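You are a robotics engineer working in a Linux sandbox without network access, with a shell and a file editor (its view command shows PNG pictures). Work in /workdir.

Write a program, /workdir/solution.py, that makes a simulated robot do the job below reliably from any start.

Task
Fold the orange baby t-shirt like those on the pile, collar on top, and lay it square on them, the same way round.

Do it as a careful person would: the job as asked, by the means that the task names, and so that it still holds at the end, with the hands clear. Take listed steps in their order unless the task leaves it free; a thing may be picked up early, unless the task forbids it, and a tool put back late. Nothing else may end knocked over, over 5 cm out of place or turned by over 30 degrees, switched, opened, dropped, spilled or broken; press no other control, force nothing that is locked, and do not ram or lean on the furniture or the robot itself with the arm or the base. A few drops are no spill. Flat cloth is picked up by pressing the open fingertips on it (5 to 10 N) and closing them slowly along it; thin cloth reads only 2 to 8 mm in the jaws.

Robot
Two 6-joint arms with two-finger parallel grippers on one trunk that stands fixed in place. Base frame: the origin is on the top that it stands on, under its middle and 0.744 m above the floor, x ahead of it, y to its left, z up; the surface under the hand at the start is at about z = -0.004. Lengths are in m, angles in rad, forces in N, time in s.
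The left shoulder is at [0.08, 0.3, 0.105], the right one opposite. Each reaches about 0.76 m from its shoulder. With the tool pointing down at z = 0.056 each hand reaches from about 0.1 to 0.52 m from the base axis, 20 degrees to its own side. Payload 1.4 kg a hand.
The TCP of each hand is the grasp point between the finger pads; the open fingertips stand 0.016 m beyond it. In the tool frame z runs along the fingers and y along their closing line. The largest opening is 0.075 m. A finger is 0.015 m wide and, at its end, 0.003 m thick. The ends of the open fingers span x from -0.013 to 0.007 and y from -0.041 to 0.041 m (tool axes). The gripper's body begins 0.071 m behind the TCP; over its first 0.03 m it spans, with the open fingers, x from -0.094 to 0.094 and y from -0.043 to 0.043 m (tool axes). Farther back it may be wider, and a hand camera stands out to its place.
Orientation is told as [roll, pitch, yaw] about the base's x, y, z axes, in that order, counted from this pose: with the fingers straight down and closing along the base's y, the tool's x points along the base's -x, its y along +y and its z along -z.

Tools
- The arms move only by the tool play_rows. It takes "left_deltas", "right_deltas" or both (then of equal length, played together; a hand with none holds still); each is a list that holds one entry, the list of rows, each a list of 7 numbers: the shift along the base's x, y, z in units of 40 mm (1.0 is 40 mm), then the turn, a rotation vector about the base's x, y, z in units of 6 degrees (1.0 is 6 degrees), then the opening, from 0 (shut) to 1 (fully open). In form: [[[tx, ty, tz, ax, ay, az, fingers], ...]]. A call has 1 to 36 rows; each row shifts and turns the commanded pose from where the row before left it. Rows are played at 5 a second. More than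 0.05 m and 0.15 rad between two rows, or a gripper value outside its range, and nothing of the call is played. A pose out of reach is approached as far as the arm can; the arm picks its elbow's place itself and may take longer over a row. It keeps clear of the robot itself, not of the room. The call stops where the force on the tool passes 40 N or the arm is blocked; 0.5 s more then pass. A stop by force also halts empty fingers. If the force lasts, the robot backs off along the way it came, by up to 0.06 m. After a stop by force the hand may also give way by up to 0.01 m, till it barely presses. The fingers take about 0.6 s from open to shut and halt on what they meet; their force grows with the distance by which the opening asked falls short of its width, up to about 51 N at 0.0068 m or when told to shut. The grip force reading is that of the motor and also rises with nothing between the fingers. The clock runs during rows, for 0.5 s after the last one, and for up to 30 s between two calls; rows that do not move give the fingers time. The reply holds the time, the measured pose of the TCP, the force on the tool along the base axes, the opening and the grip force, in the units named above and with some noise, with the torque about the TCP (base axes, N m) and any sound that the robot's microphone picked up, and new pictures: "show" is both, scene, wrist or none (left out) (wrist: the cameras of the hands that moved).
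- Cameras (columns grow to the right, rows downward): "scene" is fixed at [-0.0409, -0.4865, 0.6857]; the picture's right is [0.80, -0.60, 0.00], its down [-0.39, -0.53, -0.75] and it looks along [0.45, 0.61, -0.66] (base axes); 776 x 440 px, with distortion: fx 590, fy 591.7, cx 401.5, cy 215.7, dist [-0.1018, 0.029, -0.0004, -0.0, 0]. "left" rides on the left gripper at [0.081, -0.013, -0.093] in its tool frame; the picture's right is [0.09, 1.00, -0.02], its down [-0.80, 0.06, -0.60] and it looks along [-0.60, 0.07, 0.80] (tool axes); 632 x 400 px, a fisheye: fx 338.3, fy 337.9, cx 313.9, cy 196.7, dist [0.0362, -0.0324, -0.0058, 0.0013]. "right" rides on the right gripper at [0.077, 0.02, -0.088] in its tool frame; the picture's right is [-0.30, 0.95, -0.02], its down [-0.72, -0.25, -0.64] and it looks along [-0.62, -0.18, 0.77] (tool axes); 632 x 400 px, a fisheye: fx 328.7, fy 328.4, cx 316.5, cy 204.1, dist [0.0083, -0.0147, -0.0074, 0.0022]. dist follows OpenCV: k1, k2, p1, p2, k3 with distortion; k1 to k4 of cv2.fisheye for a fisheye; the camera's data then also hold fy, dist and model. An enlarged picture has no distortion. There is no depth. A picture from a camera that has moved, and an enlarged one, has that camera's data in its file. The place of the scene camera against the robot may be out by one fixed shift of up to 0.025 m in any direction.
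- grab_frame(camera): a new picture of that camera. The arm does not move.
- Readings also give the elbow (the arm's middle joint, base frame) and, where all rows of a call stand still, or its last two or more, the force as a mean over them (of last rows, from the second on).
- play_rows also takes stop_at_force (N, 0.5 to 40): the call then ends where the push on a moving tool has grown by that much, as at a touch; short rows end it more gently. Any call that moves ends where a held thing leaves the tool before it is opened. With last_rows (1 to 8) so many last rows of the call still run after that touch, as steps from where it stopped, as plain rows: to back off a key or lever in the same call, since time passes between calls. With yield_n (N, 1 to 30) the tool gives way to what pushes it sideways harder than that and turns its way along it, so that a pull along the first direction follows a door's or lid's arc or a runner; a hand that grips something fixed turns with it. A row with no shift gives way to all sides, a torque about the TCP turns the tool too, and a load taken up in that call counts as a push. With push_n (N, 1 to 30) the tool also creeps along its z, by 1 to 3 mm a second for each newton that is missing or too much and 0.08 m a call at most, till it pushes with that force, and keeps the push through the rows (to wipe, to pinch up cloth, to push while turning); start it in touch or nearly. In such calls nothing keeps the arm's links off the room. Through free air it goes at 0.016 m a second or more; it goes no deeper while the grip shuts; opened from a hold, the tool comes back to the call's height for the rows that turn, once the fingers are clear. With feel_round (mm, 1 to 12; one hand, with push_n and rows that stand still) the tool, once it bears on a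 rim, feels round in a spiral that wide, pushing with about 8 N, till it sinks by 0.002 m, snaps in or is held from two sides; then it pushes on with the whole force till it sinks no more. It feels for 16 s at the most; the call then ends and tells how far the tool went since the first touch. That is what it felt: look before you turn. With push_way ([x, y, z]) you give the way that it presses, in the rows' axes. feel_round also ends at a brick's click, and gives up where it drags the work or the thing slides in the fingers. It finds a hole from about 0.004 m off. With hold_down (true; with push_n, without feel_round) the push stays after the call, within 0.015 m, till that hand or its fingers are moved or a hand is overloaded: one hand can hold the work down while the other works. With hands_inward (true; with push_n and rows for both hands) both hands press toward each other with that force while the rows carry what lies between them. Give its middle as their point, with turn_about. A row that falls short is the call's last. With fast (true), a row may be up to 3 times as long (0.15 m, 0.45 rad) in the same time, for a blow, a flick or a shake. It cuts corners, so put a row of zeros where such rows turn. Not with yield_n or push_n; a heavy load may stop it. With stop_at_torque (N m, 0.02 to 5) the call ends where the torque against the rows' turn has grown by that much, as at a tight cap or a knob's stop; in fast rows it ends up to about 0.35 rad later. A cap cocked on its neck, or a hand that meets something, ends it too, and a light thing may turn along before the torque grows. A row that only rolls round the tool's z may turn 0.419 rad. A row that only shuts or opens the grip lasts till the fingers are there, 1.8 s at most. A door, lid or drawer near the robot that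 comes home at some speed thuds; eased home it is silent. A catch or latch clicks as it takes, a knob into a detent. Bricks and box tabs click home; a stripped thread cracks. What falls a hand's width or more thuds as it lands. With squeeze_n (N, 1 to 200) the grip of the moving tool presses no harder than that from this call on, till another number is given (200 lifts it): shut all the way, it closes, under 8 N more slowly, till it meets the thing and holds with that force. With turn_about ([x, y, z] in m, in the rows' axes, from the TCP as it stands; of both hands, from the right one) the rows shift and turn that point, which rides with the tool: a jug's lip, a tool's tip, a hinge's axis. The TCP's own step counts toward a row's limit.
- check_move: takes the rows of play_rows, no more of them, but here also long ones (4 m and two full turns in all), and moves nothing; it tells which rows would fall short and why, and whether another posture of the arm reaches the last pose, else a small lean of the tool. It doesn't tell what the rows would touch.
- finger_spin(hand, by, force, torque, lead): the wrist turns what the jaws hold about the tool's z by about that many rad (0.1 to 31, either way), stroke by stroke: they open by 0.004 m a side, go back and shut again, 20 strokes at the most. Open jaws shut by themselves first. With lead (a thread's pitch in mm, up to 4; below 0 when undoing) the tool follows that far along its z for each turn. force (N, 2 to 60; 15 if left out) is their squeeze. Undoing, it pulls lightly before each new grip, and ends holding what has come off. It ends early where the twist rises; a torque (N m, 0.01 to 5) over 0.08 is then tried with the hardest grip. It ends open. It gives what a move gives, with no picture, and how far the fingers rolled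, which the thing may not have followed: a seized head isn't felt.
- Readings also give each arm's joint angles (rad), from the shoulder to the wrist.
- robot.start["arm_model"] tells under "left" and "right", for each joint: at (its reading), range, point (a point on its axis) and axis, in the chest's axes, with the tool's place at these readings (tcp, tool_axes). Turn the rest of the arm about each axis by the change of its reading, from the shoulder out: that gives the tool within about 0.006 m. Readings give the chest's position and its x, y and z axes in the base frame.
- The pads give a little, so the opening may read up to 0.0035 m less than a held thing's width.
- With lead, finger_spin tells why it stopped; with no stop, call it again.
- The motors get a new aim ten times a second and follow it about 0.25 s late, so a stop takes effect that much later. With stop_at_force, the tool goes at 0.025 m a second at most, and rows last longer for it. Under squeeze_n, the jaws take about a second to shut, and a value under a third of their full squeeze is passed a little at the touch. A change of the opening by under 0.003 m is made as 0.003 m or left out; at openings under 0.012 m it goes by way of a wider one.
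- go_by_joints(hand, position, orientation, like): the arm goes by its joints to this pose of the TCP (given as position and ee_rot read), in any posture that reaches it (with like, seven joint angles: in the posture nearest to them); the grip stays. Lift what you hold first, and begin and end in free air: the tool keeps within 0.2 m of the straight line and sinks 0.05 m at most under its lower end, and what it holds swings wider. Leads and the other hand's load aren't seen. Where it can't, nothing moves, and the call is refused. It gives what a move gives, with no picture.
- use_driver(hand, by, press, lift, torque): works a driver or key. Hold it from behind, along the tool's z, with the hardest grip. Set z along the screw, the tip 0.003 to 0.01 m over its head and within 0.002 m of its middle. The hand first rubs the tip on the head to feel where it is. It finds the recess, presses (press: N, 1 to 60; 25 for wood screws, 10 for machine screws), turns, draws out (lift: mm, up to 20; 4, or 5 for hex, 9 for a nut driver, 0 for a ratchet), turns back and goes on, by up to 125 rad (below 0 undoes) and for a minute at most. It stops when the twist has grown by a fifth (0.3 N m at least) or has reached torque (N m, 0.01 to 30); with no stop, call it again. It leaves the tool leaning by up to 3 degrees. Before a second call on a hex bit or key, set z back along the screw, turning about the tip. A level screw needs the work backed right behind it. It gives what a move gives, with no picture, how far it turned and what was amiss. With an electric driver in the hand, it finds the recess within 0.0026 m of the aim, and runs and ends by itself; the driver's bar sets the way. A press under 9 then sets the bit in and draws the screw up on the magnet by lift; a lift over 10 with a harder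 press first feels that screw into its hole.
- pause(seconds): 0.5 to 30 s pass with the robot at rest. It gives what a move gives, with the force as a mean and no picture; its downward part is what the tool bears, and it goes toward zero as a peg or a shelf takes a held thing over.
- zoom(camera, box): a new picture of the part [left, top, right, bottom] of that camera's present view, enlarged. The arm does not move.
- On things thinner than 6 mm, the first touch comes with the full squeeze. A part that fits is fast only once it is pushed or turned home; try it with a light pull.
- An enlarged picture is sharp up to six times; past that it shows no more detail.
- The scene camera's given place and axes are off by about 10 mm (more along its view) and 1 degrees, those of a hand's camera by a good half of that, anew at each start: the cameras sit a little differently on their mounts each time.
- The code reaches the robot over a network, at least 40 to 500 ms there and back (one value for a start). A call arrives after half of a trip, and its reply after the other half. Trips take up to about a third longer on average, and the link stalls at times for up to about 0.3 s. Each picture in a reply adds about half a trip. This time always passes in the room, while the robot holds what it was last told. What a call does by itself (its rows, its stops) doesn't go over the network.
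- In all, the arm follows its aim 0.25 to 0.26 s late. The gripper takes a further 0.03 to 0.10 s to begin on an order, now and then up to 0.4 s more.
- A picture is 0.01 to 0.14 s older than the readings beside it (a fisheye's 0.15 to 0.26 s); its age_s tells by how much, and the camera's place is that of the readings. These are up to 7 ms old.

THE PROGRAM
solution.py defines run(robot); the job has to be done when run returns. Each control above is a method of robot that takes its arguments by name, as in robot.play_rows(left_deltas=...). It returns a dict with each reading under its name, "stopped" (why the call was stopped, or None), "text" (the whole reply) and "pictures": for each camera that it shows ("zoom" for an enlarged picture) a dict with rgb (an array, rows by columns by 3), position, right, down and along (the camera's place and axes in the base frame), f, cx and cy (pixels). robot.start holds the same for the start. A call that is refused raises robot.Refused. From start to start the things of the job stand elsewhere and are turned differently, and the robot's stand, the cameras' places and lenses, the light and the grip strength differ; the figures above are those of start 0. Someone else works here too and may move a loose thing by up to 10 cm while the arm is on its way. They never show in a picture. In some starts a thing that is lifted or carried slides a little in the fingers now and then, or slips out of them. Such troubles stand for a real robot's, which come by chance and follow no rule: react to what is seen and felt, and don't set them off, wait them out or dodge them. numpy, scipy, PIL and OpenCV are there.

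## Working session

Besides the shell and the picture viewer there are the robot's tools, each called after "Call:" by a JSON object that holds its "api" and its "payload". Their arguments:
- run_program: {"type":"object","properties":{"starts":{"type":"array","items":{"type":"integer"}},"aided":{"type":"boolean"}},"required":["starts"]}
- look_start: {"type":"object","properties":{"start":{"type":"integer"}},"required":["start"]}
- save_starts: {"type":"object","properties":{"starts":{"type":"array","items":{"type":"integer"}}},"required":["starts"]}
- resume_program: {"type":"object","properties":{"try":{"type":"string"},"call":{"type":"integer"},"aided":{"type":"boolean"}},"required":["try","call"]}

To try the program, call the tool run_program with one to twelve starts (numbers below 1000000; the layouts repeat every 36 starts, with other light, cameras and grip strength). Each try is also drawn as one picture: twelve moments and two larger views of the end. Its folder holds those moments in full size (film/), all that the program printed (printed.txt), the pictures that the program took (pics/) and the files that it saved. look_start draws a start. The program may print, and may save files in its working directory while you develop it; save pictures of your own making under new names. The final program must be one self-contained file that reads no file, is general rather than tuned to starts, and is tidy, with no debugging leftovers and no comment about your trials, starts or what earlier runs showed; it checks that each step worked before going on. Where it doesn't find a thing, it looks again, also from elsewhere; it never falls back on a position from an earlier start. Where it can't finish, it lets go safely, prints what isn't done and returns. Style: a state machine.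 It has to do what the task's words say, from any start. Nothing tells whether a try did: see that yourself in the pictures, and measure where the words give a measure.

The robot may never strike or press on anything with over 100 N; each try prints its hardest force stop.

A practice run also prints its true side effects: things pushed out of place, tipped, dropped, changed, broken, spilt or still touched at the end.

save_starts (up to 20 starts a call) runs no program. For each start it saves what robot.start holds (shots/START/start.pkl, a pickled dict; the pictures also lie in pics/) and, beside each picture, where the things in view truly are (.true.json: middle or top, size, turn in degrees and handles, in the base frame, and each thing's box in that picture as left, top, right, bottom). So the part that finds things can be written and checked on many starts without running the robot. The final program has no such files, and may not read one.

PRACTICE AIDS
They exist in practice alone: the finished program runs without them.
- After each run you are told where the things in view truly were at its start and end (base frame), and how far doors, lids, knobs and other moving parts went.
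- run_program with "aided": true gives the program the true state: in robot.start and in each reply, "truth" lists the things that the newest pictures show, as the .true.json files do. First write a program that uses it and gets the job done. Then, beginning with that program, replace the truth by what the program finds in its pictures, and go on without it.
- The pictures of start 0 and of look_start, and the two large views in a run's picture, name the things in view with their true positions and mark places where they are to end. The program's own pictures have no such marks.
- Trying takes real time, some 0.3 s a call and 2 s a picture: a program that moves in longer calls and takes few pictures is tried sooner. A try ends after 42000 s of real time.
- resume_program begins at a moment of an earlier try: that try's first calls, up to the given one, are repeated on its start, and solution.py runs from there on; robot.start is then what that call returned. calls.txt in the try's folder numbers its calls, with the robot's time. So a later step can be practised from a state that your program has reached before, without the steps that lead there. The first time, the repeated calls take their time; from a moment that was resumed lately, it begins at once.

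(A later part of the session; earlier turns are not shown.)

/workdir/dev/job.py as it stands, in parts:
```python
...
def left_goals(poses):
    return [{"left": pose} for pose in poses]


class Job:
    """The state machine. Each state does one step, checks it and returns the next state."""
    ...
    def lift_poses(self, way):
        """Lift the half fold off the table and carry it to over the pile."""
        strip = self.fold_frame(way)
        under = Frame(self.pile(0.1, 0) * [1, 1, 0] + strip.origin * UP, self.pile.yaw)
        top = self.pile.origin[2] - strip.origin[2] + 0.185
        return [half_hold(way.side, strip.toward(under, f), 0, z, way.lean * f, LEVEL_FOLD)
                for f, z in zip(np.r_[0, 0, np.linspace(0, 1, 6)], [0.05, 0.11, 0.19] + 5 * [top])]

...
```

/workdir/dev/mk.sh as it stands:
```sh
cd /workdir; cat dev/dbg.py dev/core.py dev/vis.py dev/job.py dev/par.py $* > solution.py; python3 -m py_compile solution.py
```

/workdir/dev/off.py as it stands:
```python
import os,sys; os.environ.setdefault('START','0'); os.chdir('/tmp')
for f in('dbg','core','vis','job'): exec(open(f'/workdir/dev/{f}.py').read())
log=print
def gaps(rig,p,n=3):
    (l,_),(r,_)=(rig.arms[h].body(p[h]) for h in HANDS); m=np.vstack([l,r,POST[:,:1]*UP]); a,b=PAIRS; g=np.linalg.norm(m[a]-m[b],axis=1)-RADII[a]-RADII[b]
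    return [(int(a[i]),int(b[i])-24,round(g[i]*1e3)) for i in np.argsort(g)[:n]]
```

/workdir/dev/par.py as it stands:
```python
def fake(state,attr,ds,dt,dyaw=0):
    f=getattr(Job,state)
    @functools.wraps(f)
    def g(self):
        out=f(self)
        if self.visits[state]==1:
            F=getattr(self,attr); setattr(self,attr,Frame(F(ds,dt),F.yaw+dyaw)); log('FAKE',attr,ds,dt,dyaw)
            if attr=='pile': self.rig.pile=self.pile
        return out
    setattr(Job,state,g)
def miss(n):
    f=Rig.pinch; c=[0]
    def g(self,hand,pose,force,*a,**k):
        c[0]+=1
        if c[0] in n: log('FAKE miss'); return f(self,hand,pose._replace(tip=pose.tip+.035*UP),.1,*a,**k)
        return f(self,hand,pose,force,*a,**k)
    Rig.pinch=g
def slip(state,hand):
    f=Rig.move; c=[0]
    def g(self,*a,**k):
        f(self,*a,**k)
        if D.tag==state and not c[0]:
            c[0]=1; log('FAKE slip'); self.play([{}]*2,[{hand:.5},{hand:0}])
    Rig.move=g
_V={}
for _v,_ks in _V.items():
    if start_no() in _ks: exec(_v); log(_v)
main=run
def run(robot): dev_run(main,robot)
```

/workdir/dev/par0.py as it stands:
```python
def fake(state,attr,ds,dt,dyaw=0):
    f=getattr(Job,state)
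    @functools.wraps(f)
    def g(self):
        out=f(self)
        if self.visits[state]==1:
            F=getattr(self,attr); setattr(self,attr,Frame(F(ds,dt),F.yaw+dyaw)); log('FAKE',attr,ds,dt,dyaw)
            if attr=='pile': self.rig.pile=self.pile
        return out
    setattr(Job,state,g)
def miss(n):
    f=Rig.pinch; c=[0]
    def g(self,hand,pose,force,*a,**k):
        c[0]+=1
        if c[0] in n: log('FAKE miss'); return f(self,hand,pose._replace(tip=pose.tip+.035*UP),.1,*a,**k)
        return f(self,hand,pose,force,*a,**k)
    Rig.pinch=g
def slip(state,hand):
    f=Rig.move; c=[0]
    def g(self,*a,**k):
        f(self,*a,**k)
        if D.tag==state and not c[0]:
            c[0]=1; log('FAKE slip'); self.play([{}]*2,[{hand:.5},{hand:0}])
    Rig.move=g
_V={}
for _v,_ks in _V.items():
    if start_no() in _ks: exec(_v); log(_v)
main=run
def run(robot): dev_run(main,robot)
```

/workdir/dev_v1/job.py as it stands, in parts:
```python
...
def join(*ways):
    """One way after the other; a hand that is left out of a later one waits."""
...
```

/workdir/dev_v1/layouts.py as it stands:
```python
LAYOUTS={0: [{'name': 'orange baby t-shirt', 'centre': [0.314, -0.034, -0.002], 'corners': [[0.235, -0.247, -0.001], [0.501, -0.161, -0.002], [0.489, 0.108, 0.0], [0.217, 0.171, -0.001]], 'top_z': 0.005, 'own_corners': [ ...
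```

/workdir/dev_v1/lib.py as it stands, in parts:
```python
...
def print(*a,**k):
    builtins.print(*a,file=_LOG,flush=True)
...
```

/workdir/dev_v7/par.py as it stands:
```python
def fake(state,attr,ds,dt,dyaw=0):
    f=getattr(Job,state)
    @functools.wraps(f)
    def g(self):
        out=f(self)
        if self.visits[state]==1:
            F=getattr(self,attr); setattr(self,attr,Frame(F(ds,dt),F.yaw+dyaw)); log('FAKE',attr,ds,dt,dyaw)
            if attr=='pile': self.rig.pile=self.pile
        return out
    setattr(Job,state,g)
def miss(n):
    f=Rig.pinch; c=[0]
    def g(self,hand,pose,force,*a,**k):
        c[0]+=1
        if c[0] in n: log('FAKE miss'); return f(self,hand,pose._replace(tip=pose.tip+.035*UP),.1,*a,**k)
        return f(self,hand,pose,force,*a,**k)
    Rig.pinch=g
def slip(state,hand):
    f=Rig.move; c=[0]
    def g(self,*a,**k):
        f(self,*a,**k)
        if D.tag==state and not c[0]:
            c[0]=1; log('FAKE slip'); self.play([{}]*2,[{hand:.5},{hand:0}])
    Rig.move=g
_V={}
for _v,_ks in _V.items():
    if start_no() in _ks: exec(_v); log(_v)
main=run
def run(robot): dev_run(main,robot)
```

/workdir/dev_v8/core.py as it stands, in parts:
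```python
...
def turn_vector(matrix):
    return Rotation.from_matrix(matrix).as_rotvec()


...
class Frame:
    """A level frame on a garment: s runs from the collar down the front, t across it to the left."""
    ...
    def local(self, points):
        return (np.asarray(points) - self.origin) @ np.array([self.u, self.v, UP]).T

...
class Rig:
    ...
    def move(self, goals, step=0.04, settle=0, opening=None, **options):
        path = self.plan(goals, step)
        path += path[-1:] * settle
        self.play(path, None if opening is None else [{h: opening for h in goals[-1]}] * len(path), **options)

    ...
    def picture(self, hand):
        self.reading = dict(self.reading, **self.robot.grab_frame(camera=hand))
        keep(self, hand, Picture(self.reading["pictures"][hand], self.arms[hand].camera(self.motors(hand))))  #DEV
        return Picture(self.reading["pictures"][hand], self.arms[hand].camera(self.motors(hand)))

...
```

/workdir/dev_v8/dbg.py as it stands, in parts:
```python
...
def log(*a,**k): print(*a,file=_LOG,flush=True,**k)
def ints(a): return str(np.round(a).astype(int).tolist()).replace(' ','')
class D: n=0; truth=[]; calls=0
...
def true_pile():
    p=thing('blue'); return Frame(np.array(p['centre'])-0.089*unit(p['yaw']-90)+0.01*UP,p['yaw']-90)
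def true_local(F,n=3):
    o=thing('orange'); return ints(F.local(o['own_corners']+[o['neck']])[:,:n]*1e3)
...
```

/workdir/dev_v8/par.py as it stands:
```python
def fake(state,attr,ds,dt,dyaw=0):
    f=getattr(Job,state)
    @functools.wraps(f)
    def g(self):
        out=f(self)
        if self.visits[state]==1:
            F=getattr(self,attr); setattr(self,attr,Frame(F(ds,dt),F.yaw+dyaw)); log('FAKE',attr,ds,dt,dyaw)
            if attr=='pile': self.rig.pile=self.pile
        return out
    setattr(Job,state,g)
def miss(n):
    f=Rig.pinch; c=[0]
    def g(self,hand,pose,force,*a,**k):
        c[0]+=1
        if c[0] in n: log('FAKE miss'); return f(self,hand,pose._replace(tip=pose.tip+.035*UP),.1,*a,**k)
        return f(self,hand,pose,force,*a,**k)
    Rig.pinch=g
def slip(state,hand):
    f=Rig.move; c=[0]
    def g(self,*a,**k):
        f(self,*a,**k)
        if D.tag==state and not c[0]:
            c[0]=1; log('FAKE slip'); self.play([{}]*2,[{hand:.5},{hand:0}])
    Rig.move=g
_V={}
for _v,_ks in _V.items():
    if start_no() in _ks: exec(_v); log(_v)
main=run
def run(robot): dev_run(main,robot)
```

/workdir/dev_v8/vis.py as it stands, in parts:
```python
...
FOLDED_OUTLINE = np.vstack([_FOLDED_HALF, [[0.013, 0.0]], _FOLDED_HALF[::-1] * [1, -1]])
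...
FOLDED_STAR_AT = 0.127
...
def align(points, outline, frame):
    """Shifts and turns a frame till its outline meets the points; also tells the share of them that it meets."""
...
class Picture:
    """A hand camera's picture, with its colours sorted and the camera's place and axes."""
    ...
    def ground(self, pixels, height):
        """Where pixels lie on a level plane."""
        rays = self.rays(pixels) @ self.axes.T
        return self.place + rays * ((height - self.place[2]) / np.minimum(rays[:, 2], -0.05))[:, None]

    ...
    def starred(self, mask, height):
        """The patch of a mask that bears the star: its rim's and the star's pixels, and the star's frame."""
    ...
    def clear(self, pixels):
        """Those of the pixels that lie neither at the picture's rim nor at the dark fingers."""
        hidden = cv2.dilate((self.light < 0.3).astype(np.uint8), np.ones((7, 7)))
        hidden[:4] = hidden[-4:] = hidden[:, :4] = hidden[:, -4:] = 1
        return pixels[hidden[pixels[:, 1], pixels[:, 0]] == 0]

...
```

View /workdir/dev/m.png

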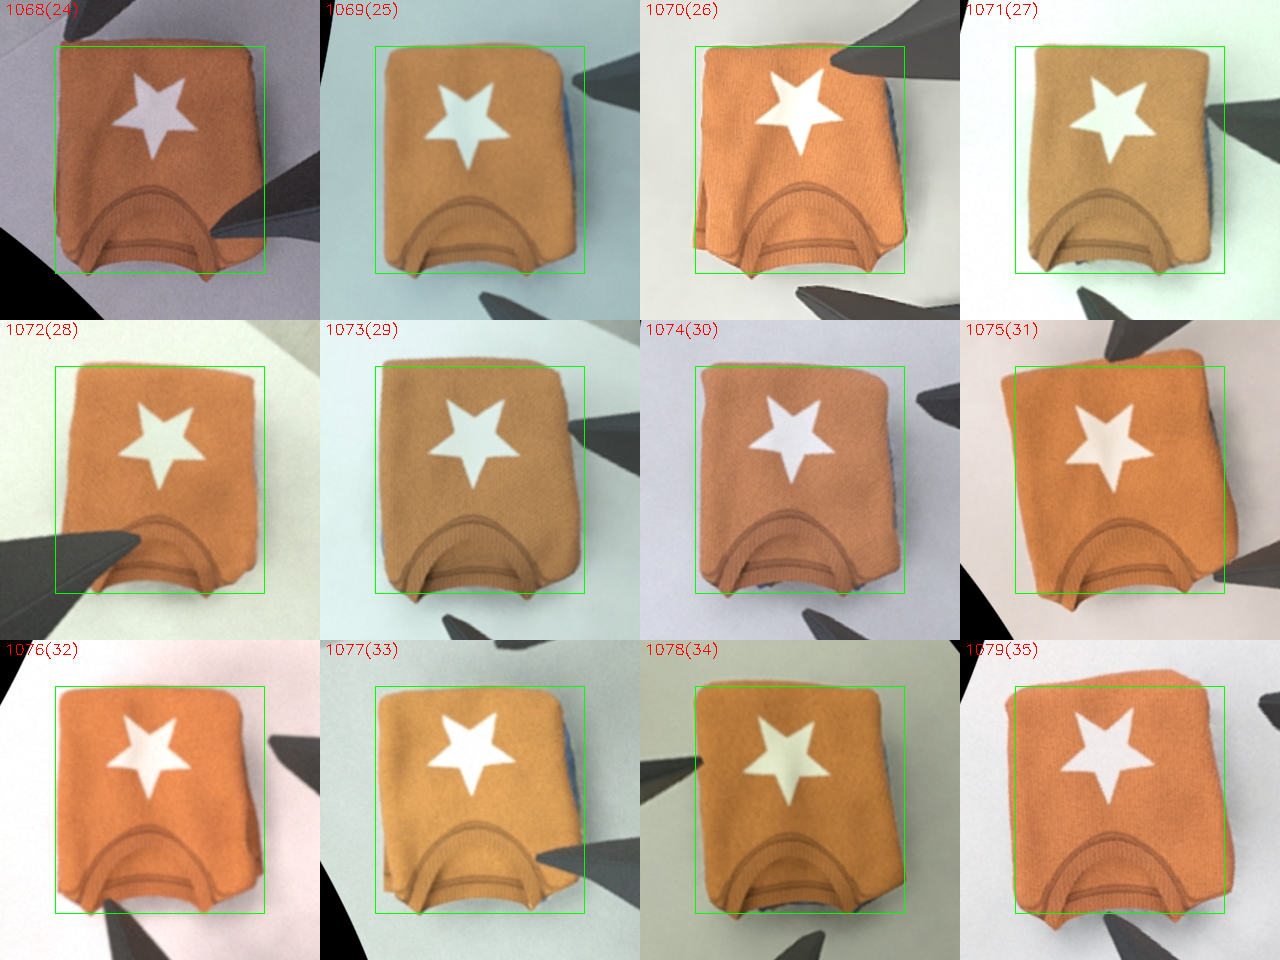

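```bash
cd /workdir && cat > dev/fv3.py <<'E'
# fv3.py RUN [cols px]: final build: packet against the bare pile as seen from the most similar pose of the same try
import sys,glob,json
exec(open('/workdir/dev/off.py').read()); exec(open('/workdir/dev/layouts.py').read())
def load(f):
    d=json.load(open(f[:-3]+'json')); d['rgb']=cv2.imread(f)[:,:,::-1].copy(); return Picture(d)
out=[]
for d0 in sorted([d for r in sys.argv[1].split(',') for d in glob.glob(f'/workdir/runs/{r}*')],key=lambda p:int(p.split('start')[-1])):
    k=int(d0.split('start')[-1]); cs=[load(f) for f in sorted(glob.glob(d0+'/pics/*_left.png'))[-12:]]; c=cs[-1]; D.truth=LAYOUTS[k%36]; P=true_pile(); z=P.origin[2]
    bs=[(np.linalg.norm(turn_vector(b.axes@c.axes.T))+3*np.linalg.norm(b.place-c.place),i) for i,b in enumerate(cs[:-1]) if b.starred(b.blue,z)]
    st=c.starred(c.orange,z+.028)
    if not st or not bs: out.append(f'{k} -'); continue
    b=cs[min(bs)[1]]; sb=b.starred(b.blue,z); pb=b.ground(b.clear(sb[0]),z-.008)
    F=Frame(sb[2].origin-FOLDED_STAR_AT*P.u,P.yaw); F,_=align(pb[::3],FOLDED_OUTLINE,F)
    po=c.ground(c.clear(st[0]),z+.018); G,_=align(po[::3],FOLDED_OUTLINE,Frame(st[2].origin-.118*F.u,F.yaw))
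    out.append(f'{k} size {ints(np.ptp(G.local(po)[:,:2],axis=0)*1e3)} pile {ints(np.ptp(F.local(pb)[:,:2],axis=0)*1e3)} turn {G.yaw-F.yaw:.0f}')
print('\n'.join(out))
E
python dev/fv3.py 065,066
```

```text
1056 size [179,137] pile [170,155] turn 4
1057 size [178,147] pile [168,156] turn -1
1058 size [184,158] pile [172,155] turn 5
1059 size [162,146] pile [163,154] turn -0
1060 size [178,168] pile [169,158] turn 3
1061 size [169,148] pile [165,155] turn 5
1062 size [176,153] pile [173,159] turn -1
1063 size [185,151] pile [173,158] turn -1
1064 size [181,148] pile [174,159] turn 3
1065 size [186,164] pile [172,156] turn 5
1066 size [180,155] pile [170,159] turn -2
1067 size [174,147] pile [168,158] turn 6
1068 size [188,164] pile [168,160] turn 2
1069 size [181,149] pile [174,161] turn 3
1070 size [181,166] pile [174,163] turn 5
1071 size [178,144] pile [168,154] turn -1
1072 size [179,152] pile [172,156] turn -2
1073 size [191,153] pile [172,158] turn 5
1074 size [182,155] pile [172,159] turn 2
1075 size [191,168] pile [183,163] turn 2
1076 size [178,159] pile [165,155] turn 2
1077 size [175,155] pile [169,156] turn 3
1078 size [189,155] pile [164,149] turn 4
1079 size [197,173] pile [185,170] turn -1
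```

Call:
{"api": "run_program", "payload": {"starts": [1080,1081,1082,1083,1084,1085,1086,1087,1088,1089,1090,1091]}}

```text
start 1080: the program ran to its end; ended at 152 s after 93 calls; force stops 0; side effects: none; picture: runs/067_start1080/film.png
truly, at the start (base frame, m): orange baby t-shirt middle [0.314, -0.034, -0.002], its own corners (two of the hem, then the upper outer ends) [[0.501, -0.161, -0.002], [0.489, 0.108, 0.0], [0.217, 0.171, -0.001], [0.235, -0.247, -0.001]], the middle of its top edge [0.153, -0.041, -0.002], 100% lying open; folded blue baby t-shirt middle [0.328, 0.35, 0.046], turned 108.0 degrees; folded yellow baby t-shirt middle [0.325, 0.339, 0.026], turned 109.0 degrees; folded green baby t-shirt middle [0.328, 0.347, 0.006], turned 107.0 degrees
truly, at the end (base frame, m): orange baby t-shirt middle [0.339, 0.354, 0.066], its own corners (two of the hem, then the upper outer ends) [[0.273, 0.281, 0.065], [0.242, 0.38, 0.065], [0.341, 0.316, 0.065], [0.29, 0.364, 0.066]], the middle of its top edge [0.257, 0.322, 0.063], 30% lying open; folded blue baby t-shirt middle [0.328, 0.35, 0.046], turned 108.0 degrees; folded yellow baby t-shirt middle [0.325, 0.339, 0.026], turned 109.0 degrees; folded green baby t-shirt middle [0.328, 0.347, 0.006], turned 107.0 degrees
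The shirt is folded and lies on the pile.

start 1081: the program ran to its end; ended at 171 s after 90 calls; force stops 0; side effects: none; picture: runs/067_start1081/film.png
truly, at the start (base frame, m): orange baby t-shirt middle [0.322, 0.052, -0.004], its own corners (two of the hem, then the upper outer ends) [[0.476, -0.114, -0.004], [0.526, 0.15, -0.002], [0.275, 0.274, -0.004], [0.197, -0.137, -0.003]], the middle of its top edge [0.164, 0.082, -0.005], 100% lying open; folded blue baby t-shirt middle [0.359, 0.402, 0.044], turned 67.0 degrees; folded yellow baby t-shirt middle [0.355, 0.406, 0.024], turned 68.0 degrees; folded green baby t-shirt middle [0.362, 0.408, 0.004], turned 66.0 degrees
truly, at the end (base frame, m): orange baby t-shirt middle [0.359, 0.408, 0.064], its own corners (two of the hem, then the upper outer ends) [[0.26, 0.401, 0.064], [0.288, 0.484, 0.059], [0.348, 0.387, 0.064], [0.328, 0.445, 0.062]], the middle of its top edge [0.287, 0.443, 0.061], 31% lying open; folded blue baby t-shirt middle [0.359, 0.402, 0.044], turned 67.0 degrees; folded yellow baby t-shirt middle [0.355, 0.406, 0.024], turned 68.0 degrees; folded green baby t-shirt middle [0.362, 0.408, 0.004], turned 66.0 degrees
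The shirt is folded and lies on the pile.

start 1082: the program ran to its end; ended at 197 s after 90 calls; force stops 0; side effects: none; picture: runs/067_start1082/film.png
truly, at the start (base frame, m): orange baby t-shirt middle [0.316, 0.09, -0.007], its own corners (two of the hem, then the upper outer ends) [[0.502, -0.04, -0.007], [0.494, 0.23, -0.005], [0.223, 0.297, -0.006], [0.234, -0.121, -0.006]], the middle of its top edge [0.155, 0.086, -0.007], 100% lying open; folded blue baby t-shirt middle [0.418, 0.556, 0.041], turned 107.0 degrees; folded yellow baby t-shirt middle [0.416, 0.545, 0.021], turned 108.0 degrees; folded green baby t-shirt middle [0.419, 0.553, 0.001], turned 105.0 degrees
truly, at the end (base frame, m): orange baby t-shirt middle [0.424, 0.558, 0.063], its own corners (two of the hem, then the upper outer ends) [[0.336, 0.503, 0.067], [0.323, 0.558, 0.064], [0.436, 0.521, 0.06], [0.38, 0.588, 0.065]], the middle of its top edge [0.347, 0.537, 0.065], 28% lying open
The shirt is folded and lies on the pile.

start 1083: the program ran to its end; ended at 166 s after 90 calls; force stops 0; side effects: none; picture: runs/067_start1083/film.png
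truly, at the start (base frame, m): orange baby t-shirt middle [0.278, 0.133, -0.006], its own corners (two of the hem, then the upper outer ends) [[0.486, 0.045, -0.006], [0.423, 0.306, -0.004], [0.143, 0.315, -0.005], [0.242, -0.091, -0.005]], the middle of its top edge [0.121, 0.095, -0.007], 100% lying open; folded blue baby t-shirt middle [0.287, 0.48, 0.042], turned 79.0 degrees; folded yellow baby t-shirt middle [0.283, 0.485, 0.022], turned 81.0 degrees; folded green baby t-shirt middle [0.29, 0.49, 0.001], turned 78.0 degrees
truly, at the end (base frame, m): orange baby t-shirt middle [0.289, 0.484, 0.064], its own corners (two of the hem, then the upper outer ends) [[0.215, 0.485, 0.068], [0.21, 0.519, 0.061], [0.275, 0.439, 0.062], [0.247, 0.532, 0.066]], the middle of its top edge [0.199, 0.502, 0.064], 27% lying open; folded blue baby t-shirt middle [0.288, 0.478, 0.042], turned 80.0 degrees; folded yellow baby t-shirt middle [0.283, 0.485, 0.022], turned 81.0 degrees
The shirt is folded and lies on the pile.

start 1084: the program ran to its end; ended at 165 s after 90 calls; force stops 0; side effects: none; picture: runs/067_start1084/film.png
truly, at the start (base frame, m): orange baby t-shirt middle [0.348, -0.004, -0.006], its own corners (two of the hem, then the upper outer ends) [[0.526, -0.144, -0.006], [0.534, 0.125, -0.004], [0.266, 0.207, -0.005], [0.254, -0.211, -0.005]], the middle of its top edge [0.187, 0.001, -0.006], 100% lying open; folded blue baby t-shirt middle [0.397, 0.419, 0.042], turned 105.0 degrees; folded yellow baby t-shirt middle [0.394, 0.409, 0.022], turned 106.0 degrees; folded green baby t-shirt middle [0.398, 0.416, 0.002], turned 104.0 degrees
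truly, at the end (base frame, m): orange baby t-shirt middle [0.377, 0.423, 0.066], its own corners (two of the hem, then the upper outer ends) [[0.37, 0.342, 0.054], [0.291, 0.414, 0.057], [0.362, 0.407, 0.065], [0.318, 0.416, 0.08]], the middle of its top edge [0.314, 0.44, 0.079], 27% lying open; folded blue baby t-shirt middle [0.397, 0.419, 0.042], turned 105.0 degrees; folded yellow baby t-shirt middle [0.394, 0.409, 0.022], turned 106.0 degrees; folded green baby t-shirt middle [0.398, 0.416, 0.002], turned 104.0 degrees
The shirt is folded and lies on the pile.

start 1085: the program ran to its end; ended at 169 s after 90 calls; force stops 0; side effects: none; picture: runs/067_start1085/film.png
truly, at the start (base frame, m): orange baby t-shirt middle [0.323, 0.02, -0.003], its own corners (two of the hem, then the upper outer ends) [[0.506, -0.113, -0.003], [0.503, 0.156, -0.001], [0.233, 0.229, -0.002], [0.237, -0.189, -0.002]], the middle of its top edge [0.162, 0.019, -0.003], 100% lying open; folded blue baby t-shirt middle [0.248, 0.405, 0.045], turned 122.0 degrees; folded yellow baby t-shirt middle [0.248, 0.399, 0.025], turned 123.0 degrees; folded green baby t-shirt middle [0.25, 0.406, 0.005], turned 120.0 degrees
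truly, at the end (base frame, m): orange baby t-shirt middle [0.26, 0.411, 0.068], its own corners (two of the hem, then the upper outer ends) [[0.223, 0.337, 0.06], [0.181, 0.39, 0.067], [0.282, 0.38, 0.066], [0.207, 0.407, 0.07]], the middle of its top edge [0.179, 0.365, 0.057], 29% lying open; folded blue baby t-shirt middle [0.248, 0.405, 0.045], turned 122.0 degrees
The shirt is folded and lies on the pile.

start 1086: the program ran to its end; ended at 155 s after 90 calls; force stops 0; side effects: none; picture: runs/067_start1086/film.png
truly, at the start (base frame, m): orange baby t-shirt middle [0.347, 0.028, -0.004], its own corners (two of the hem, then the upper outer ends) [[0.513, -0.125, -0.004], [0.542, 0.142, -0.002], [0.282, 0.245, -0.003], [0.237, -0.17, -0.003]], the middle of its top edge [0.187, 0.045, -0.005], 100% lying open; folded blue baby t-shirt middle [0.393, 0.396, 0.044], turned 78.0 degrees; folded yellow baby t-shirt middle [0.389, 0.401, 0.024], turned 79.0 degrees; folded green baby t-shirt middle [0.396, 0.406, 0.004], turned 76.0 degrees
truly, at the end (base frame, m): orange baby t-shirt middle [0.404, 0.393, 0.065], its own corners (two of the hem, then the upper outer ends) [[0.327, 0.377, 0.066], [0.325, 0.44, 0.062], [0.4, 0.359, 0.066], [0.367, 0.438, 0.068]], the middle of its top edge [0.316, 0.416, 0.059], 29% lying open; folded blue baby t-shirt middle [0.393, 0.396, 0.044], turned 78.0 degrees; folded yellow baby t-shirt middle [0.389, 0.401, 0.024], turned 79.0 degrees; folded green baby t-shirt middle [0.396, 0.406, 0.004], turned 76.0 degrees
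The shirt is folded and lies on the pile.

start 1087: the program ran to its end; ended at 181 s after 91 calls; force stops 0; side effects: none; picture: runs/067_start1087/film.png
truly, at the start (base frame, m): orange baby t-shirt middle [0.278, -0.045, 0.002], its own corners (two of the hem, then the upper outer ends) [[0.464, -0.174, 0.001], [0.456, 0.095, 0.004], [0.184, 0.161, 0.002], [0.197, -0.257, 0.003]], the middle of its top edge [0.117, -0.051, 0.001], 100% lying open; folded blue baby t-shirt middle [0.312, 0.329, 0.049], turned 128.0 degrees; folded yellow baby t-shirt middle [0.313, 0.325, 0.029], turned 129.0 degrees; folded green baby t-shirt middle [0.314, 0.333, 0.009], turned 126.0 degrees
truly, at the end (base frame, m): orange baby t-shirt middle [0.319, 0.336, 0.071], its own corners (two of the hem, then the upper outer ends) [[0.269, 0.26, 0.074], [0.229, 0.317, 0.068], [0.334, 0.291, 0.072], [0.271, 0.336, 0.071]], the middle of its top edge [0.25, 0.281, 0.068], 29% lying open; folded blue baby t-shirt middle [0.312, 0.329, 0.049], turned 128.0 degrees; folded yellow baby t-shirt middle [0.313, 0.325, 0.029], turned 129.0 degrees; folded green baby t-shirt middle [0.314, 0.333, 0.009], turned 126.0 degrees
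The shirt is folded and lies on the pile.

start 1088: the program ran to its end; ended at 155 s after 90 calls; force stops 0; side effects: none; picture: runs/067_start1088/film.png
truly, at the start (base frame, m): orange baby t-shirt middle [0.369, 0.131, -0.004], its own corners (two of the hem, then the upper outer ends) [[0.524, -0.034, -0.005], [0.572, 0.231, -0.002], [0.32, 0.352, -0.004], [0.245, -0.059, -0.004]], the middle of its top edge [0.211, 0.16, -0.005], 100% lying open; folded blue baby t-shirt middle [0.473, 0.439, 0.044], turned 88.0 degrees; folded yellow baby t-shirt middle [0.467, 0.433, 0.023], turned 90.0 degrees; folded green baby t-shirt middle [0.473, 0.441, 0.003], turned 87.0 degrees
truly, at the end (base frame, m): orange baby t-shirt middle [0.475, 0.441, 0.064], its own corners (two of the hem, then the upper outer ends) [[0.387, 0.427, 0.068], [0.384, 0.476, 0.065], [0.5, 0.401, 0.063], [0.427, 0.478, 0.068]], the middle of its top edge [0.389, 0.448, 0.069], 27% lying open; folded blue baby t-shirt middle [0.473, 0.439, 0.044], turned 88.0 degrees; folded yellow baby t-shirt middle [0.467, 0.433, 0.023], turned 90.0 degrees; folded green baby t-shirt middle [0.473, 0.441, 0.003], turned 87.0 degrees
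The shirt is folded and lies on the pile.

start 1089: the program ran to its end; ended at 190 s after 93 calls; force stops 0; side effects: none; picture: runs/067_start1089/film.png
truly, at the start (base frame, m): orange baby t-shirt middle [0.359, 0.115, 0.0], its own corners (two of the hem, then the upper outer ends) [[0.517, -0.048, -0.001], [0.56, 0.218, 0.002], [0.306, 0.335, 0.0], [0.239, -0.077, 0.0]], the middle of its top edge [0.2, 0.141, -0.001], 100% lying open; folded blue baby t-shirt middle [0.33, 0.476, 0.047], turned 122.0 degrees; folded yellow baby t-shirt middle [0.33, 0.472, 0.027], turned 123.0 degrees; folded green baby t-shirt middle [0.332, 0.478, 0.007], turned 120.0 degrees
truly, at the end (base frame, m): orange baby t-shirt middle [0.335, 0.479, 0.069], its own corners (two of the hem, then the upper outer ends) [[0.275, 0.41, 0.068], [0.245, 0.461, 0.067], [0.358, 0.441, 0.067], [0.284, 0.497, 0.071]], the middle of its top edge [0.261, 0.438, 0.067], 27% lying open; folded blue baby t-shirt middle [0.33, 0.476, 0.047], turned 122.0 degrees; folded yellow baby t-shirt middle [0.33, 0.472, 0.027], turned 123.0 degrees
The shirt is folded and lies on the pile.

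start 1090: the program ran to its end; ended at 159 s after 93 calls; force stops 0; side effects: none; picture: runs/067_start1090/film.png
truly, at the start (base frame, m): orange baby t-shirt middle [0.322, 0.086, -0.008], its own corners (two of the hem, then the upper outer ends) [[0.503, -0.05, -0.008], [0.505, 0.219, -0.006], [0.236, 0.295, -0.007], [0.233, -0.123, -0.007]], the middle of its top edge [0.161, 0.087, -0.008], 100% lying open; folded blue baby t-shirt middle [0.473, 0.412, 0.04], turned 48.0 degrees; folded yellow baby t-shirt middle [0.469, 0.411, 0.02], turned 50.0 degrees; folded green baby t-shirt middle [0.477, 0.41, 0.0], turned 47.0 degrees
truly, at the end (base frame, m): orange baby t-shirt middle [0.473, 0.405, 0.061], its own corners (two of the hem, then the upper outer ends) [[0.4, 0.424, 0.057], [0.439, 0.484, 0.055], [0.444, 0.368, 0.059], [0.465, 0.459, 0.064]], the middle of its top edge [0.403, 0.476, 0.049], 30% lying open; folded blue baby t-shirt middle [0.473, 0.412, 0.04], turned 48.0 degrees; folded yellow baby t-shirt middle [0.469, 0.411, 0.02], turned 50.0 degrees; folded green baby t-shirt middle [0.477, 0.41, 0.0], turned 47.0 degrees
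The shirt is folded and lies on the pile.

start 1091: the program ran to its end; ended at 164 s after 91 calls; force stops 0; side effects: none; picture: runs/067_start1091/film.png
truly, at the start (base frame, m): orange baby t-shirt middle [0.373, 0.111, -0.004], its own corners (two of the hem, then the upper outer ends) [[0.553, -0.027, -0.005], [0.557, 0.242, -0.002], [0.289, 0.322, -0.004], [0.282, -0.096, -0.004]], the middle of its top edge [0.212, 0.114, -0.005], 100% lying open; folded blue baby t-shirt middle [0.328, 0.557, 0.043], turned 51.0 degrees; folded yellow baby t-shirt middle [0.324, 0.555, 0.023], turned 52.0 degrees; folded green baby t-shirt middle [0.332, 0.555, 0.003], turned 49.0 degrees
truly, at the end (base frame, m): orange baby t-shirt middle [0.337, 0.545, 0.066], its own corners (two of the hem, then the upper outer ends) [[0.268, 0.579, 0.063], [0.3, 0.621, 0.058], [0.325, 0.498, 0.062], [0.317, 0.608, 0.069]], the middle of its top edge [0.257, 0.605, 0.055], 29% lying open
The shirt is folded and lies on the pile.
```

```bash
cd /workdir && python dev/fv3.py 067 | tr '\n' ';'; python dev/fv.py 067 6 250; cp dev/m.png dev/m1.png; python - <<'E'
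import cv2,glob,numpy as np
d='/workdir/runs/067_start1084'
fs=sorted(glob.glob(d+'/pics/*_left.png'))[-4:]
a=[cv2.imread(f) for f in fs]
cv2.imwrite('/workdir/dev/m.png',np.vstack([np.hstack(a[:2]),np.hstack(a[2:])]))
E
```

```text
1080 size [187,185] pile [174,162] turn 4;1081 size [175,181] pile [171,161] turn 2;1082 size [172,157] pile [162,153] turn 1;1083 size [186,147] pile [178,159] turn 6;1084 -;1085 size [192,161] pile [177,164] turn 9;1086 size [180,155] pile [169,156] turn 4;1087 size [180,151] pile [164,151] turn -2;1088 size [162,144] pile [157,150] turn 6;1089 size [169,145] pile [165,154] turn -3;1090 size [192,156] pile [173,162] turn 4;1091 size [182,151] pile [167,156] turn 2;1080 [187,184] 3deg; 1081 [176,181] -2deg; 1082 [178,157] -6deg; 1083 [186,155] 5deg; 1084 no star; 1085 [192,172] 8deg; 1086 [185,159] 5deg; 1087 [185,154] -3deg; 1088 [159,146] 1deg; 1089 [168,142] -1deg; 1090 [190,160] 4deg; 1091 [180,152] 0deg
```

View /workdir/dev/m1.png

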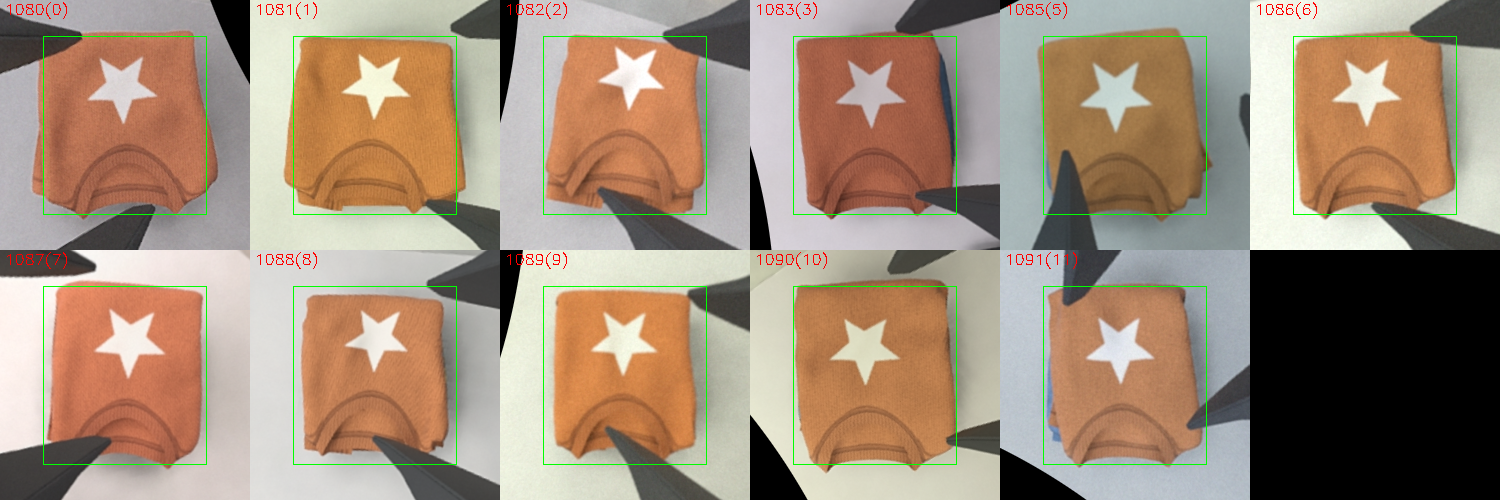

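View /workdir/dev/m.png

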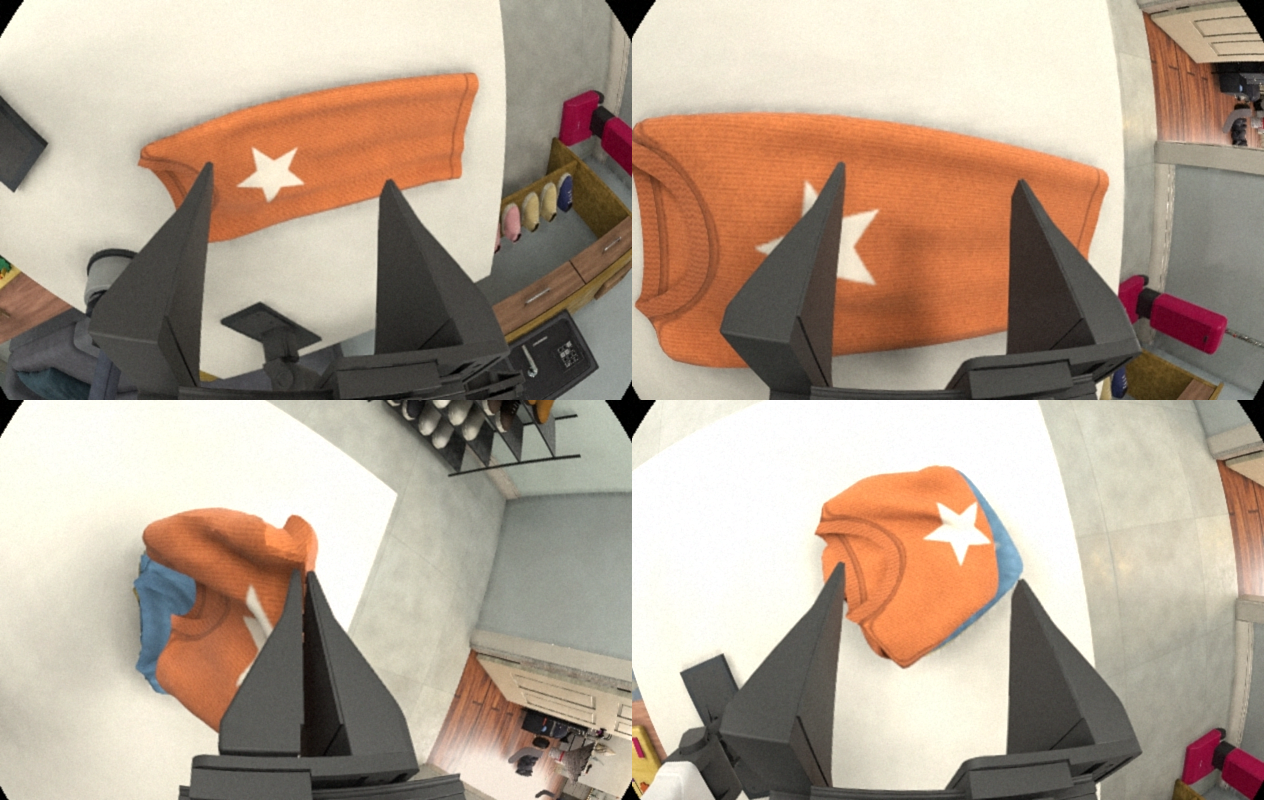

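```bash
cd /workdir; grep -n '#DEV' dev/core.py; python - <<'E'
s=open('dev/par0.py').read()
extra='''
_ph=Job.pinch_half
def pinch_half(self):
    out=_ph(self)
    if out==self.carry:
        self.rig.picture('left')
        if D.truth: log('pinched',true_local(self.strip))
        for p in self.lift_poses(self.way)[:2]:
            self.rig.move(left_goals([p]),step=.025); self.rig.picture('left')
            if D.truth: log('lifted',true_local(self.strip))
    return out
Job.pinch_half=pinch_half
'''
open('dev/par.py','w').write(s.replace('_V={}',extra+'_V={}'))
E
bash dev/mk.sh
```

```text
349:        if "fall short" in text: log('   chk', text[:170].replace('\n', ' '))  #DEV
374:            logcall(self, HANDS)  #DEV
413:        log('shut', hand[0], round(self.width(hand) * 1e3, 1), ints((self.tip(hand) - spot) * 1e3), ints(np.degrees(turn_vector(pose.rot.T @ arm.pose(arm.true_angles(self.motors(hand)))[1]))), 'F', round(self.reading[hand + '_ft_force'][2]))  #DEV
437:        keep(self, hand, Picture(self.reading["pictures"][hand], self.arms[hand].camera(self.motors(hand))))  #DEV
```

Call:
{"api": "run_program", "payload": {"starts": [1084,1080,1081,1048,1082,1086], "aided": true}}

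```text
start 1084: the program ran to its end; ended at 192 s after 108 calls; force stops 0; side effects: none; picture: runs/068_start1084/film.png
truly, at the start (base frame, m): orange baby t-shirt middle [0.348, -0.004, -0.006], its own corners (two of the hem, then the upper outer ends) [[0.526, -0.144, -0.006], [0.534, 0.125, -0.004], [0.266, 0.207, -0.005], [0.254, -0.211, -0.005]], the middle of its top edge [0.187, 0.001, -0.006], 100% lying open; folded blue baby t-shirt middle [0.397, 0.419, 0.042], turned 105.0 degrees; folded yellow baby t-shirt middle [0.394, 0.409, 0.022], turned 106.0 degrees; folded green baby t-shirt middle [0.398, 0.416, 0.002], turned 104.0 degrees
truly, at the end (base frame, m): orange baby t-shirt middle [0.405, 0.42, 0.064], its own corners (two of the hem, then the upper outer ends) [[0.325, 0.351, 0.065], [0.303, 0.452, 0.061], [0.426, 0.379, 0.062], [0.377, 0.43, 0.061]], the middle of its top edge [0.324, 0.399, 0.058], 28% lying open; folded blue baby t-shirt middle [0.397, 0.419, 0.042], turned 105.0 degrees; folded yellow baby t-shirt middle [0.394, 0.409, 0.022], turned 106.0 degrees; folded green baby t-shirt middle [0.398, 0.416, 0.002], turned 104.0 degrees
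The shirt is folded and lies on the pile.

start 1080: the program ran to its end; ended at 159 s after 98 calls; force stops 0; side effects: none; picture: runs/068_start1080/film.png
truly, at the start (base frame, m): orange baby t-shirt middle [0.314, -0.034, -0.002], its own corners (two of the hem, then the upper outer ends) [[0.501, -0.161, -0.002], [0.489, 0.108, 0.0], [0.217, 0.171, -0.001], [0.235, -0.247, -0.001]], the middle of its top edge [0.153, -0.041, -0.002], 100% lying open; folded blue baby t-shirt middle [0.328, 0.35, 0.046], turned 108.0 degrees; folded yellow baby t-shirt middle [0.325, 0.339, 0.026], turned 109.0 degrees; folded green baby t-shirt middle [0.328, 0.347, 0.006], turned 107.0 degrees
truly, at the end (base frame, m): orange baby t-shirt middle [0.337, 0.352, 0.068], its own corners (two of the hem, then the upper outer ends) [[0.272, 0.297, 0.067], [0.25, 0.351, 0.064], [0.341, 0.301, 0.065], [0.291, 0.36, 0.068]], the middle of its top edge [0.251, 0.331, 0.064], 28% lying open; folded blue baby t-shirt middle [0.328, 0.35, 0.046], turned 108.0 degrees; folded yellow baby t-shirt middle [0.325, 0.339, 0.026], turned 109.0 degrees; folded green baby t-shirt middle [0.328, 0.347, 0.006], turned 107.0 degrees
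The shirt is folded and lies on the pile.

start 1081: the program ran to its end; ended at 176 s after 95 calls; force stops 0; side effects: none; picture: runs/068_start1081/film.png
truly, at the start (base frame, m): orange baby t-shirt middle [0.322, 0.052, -0.004], its own corners (two of the hem, then the upper outer ends) [[0.476, -0.114, -0.004], [0.526, 0.15, -0.002], [0.275, 0.274, -0.004], [0.197, -0.137, -0.003]], the middle of its top edge [0.164, 0.082, -0.005], 100% lying open; folded blue baby t-shirt middle [0.359, 0.402, 0.044], turned 67.0 degrees; folded yellow baby t-shirt middle [0.355, 0.406, 0.024], turned 68.0 degrees; folded green baby t-shirt middle [0.362, 0.408, 0.004], turned 66.0 degrees
truly, at the end (base frame, m): orange baby t-shirt middle [0.362, 0.408, 0.065], its own corners (two of the hem, then the upper outer ends) [[0.266, 0.409, 0.069], [0.292, 0.477, 0.064], [0.344, 0.384, 0.062], [0.336, 0.449, 0.066]], the middle of its top edge [0.292, 0.449, 0.061], 29% lying open; folded blue baby t-shirt middle [0.359, 0.402, 0.044], turned 67.0 degrees; folded yellow baby t-shirt middle [0.355, 0.406, 0.024], turned 68.0 degrees; folded green baby t-shirt middle [0.362, 0.408, 0.004], turned 66.0 degrees
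The shirt is folded and lies on the pile.

start 1048: the program ran to its end; ended at 180 s after 98 calls; force stops 0; side effects: none; picture: runs/068_start1048/film.png
truly, at the start (base frame, m): orange baby t-shirt middle [0.348, -0.004, -0.006], its own corners (two of the hem, then the upper outer ends) [[0.526, -0.144, -0.006], [0.534, 0.125, -0.004], [0.266, 0.207, -0.005], [0.254, -0.211, -0.005]], the middle of its top edge [0.187, 0.001, -0.006], 100% lying open; folded blue baby t-shirt middle [0.397, 0.419, 0.042], turned 105.0 degrees; folded yellow baby t-shirt middle [0.394, 0.409, 0.022], turned 106.0 degrees; folded green baby t-shirt middle [0.398, 0.416, 0.002], turned 104.0 degrees
truly, at the end (base frame, m): orange baby t-shirt middle [0.397, 0.417, 0.063], its own corners (two of the hem, then the upper outer ends) [[0.32, 0.364, 0.062], [0.293, 0.444, 0.061], [0.401, 0.392, 0.063], [0.35, 0.435, 0.064]], the middle of its top edge [0.316, 0.397, 0.06], 29% lying open; folded blue baby t-shirt middle [0.397, 0.419, 0.042], turned 105.0 degrees; folded yellow baby t-shirt middle [0.394, 0.409, 0.022], turned 106.0 degrees; folded green baby t-shirt middle [0.398, 0.416, 0.002], turned 104.0 degrees
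The shirt is folded and lies on the pile.

start 1082: the program ran to its end; ended at 198 s after 95 calls; force stops 0; side effects: none; picture: runs/068_start1082/film.png
truly, at the start (base frame, m): orange baby t-shirt middle [0.316, 0.09, -0.007], its own corners (two of the hem, then the upper outer ends) [[0.502, -0.04, -0.007], [0.494, 0.23, -0.005], [0.223, 0.297, -0.006], [0.234, -0.121, -0.006]], the middle of its top edge [0.155, 0.086, -0.007], 100% lying open; folded blue baby t-shirt middle [0.418, 0.556, 0.041], turned 107.0 degrees; folded yellow baby t-shirt middle [0.416, 0.545, 0.021], turned 108.0 degrees; folded green baby t-shirt middle [0.419, 0.553, 0.001], turned 105.0 degrees
truly, at the end (base frame, m): orange baby t-shirt middle [0.424, 0.559, 0.063], its own corners (two of the hem, then the upper outer ends) [[0.35, 0.51, 0.061], [0.339, 0.562, 0.064], [0.429, 0.52, 0.061], [0.379, 0.568, 0.069]], the middle of its top edge [0.34, 0.531, 0.062], 28% lying open
The shirt is folded and lies on the pile.

start 1086: the program ran to its end; ended at 160 s after 95 calls; force stops 0; side effects: none; picture: runs/068_start1086/film.png
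truly, at the start (base frame, m): orange baby t-shirt middle [0.347, 0.028, -0.004], its own corners (two of the hem, then the upper outer ends) [[0.513, -0.125, -0.004], [0.542, 0.142, -0.002], [0.282, 0.245, -0.003], [0.237, -0.17, -0.003]], the middle of its top edge [0.187, 0.045, -0.005], 100% lying open; folded blue baby t-shirt middle [0.393, 0.396, 0.044], turned 78.0 degrees; folded yellow baby t-shirt middle [0.389, 0.401, 0.024], turned 79.0 degrees; folded green baby t-shirt middle [0.396, 0.406, 0.004], turned 76.0 degrees
truly, at the end (base frame, m): orange baby t-shirt middle [0.4, 0.397, 0.065], its own corners (two of the hem, then the upper outer ends) [[0.325, 0.386, 0.064], [0.325, 0.443, 0.063], [0.384, 0.365, 0.063], [0.354, 0.435, 0.07]], the middle of its top edge [0.314, 0.421, 0.06], 29% lying open; folded blue baby t-shirt middle [0.393, 0.396, 0.044], turned 78.0 degrees; folded yellow baby t-shirt middle [0.389, 0.401, 0.024], turned 79.0 degrees; folded green baby t-shirt middle [0.396, 0.406, 0.004], turned 76.0 degrees
The shirt is folded and lies on the pile.
```

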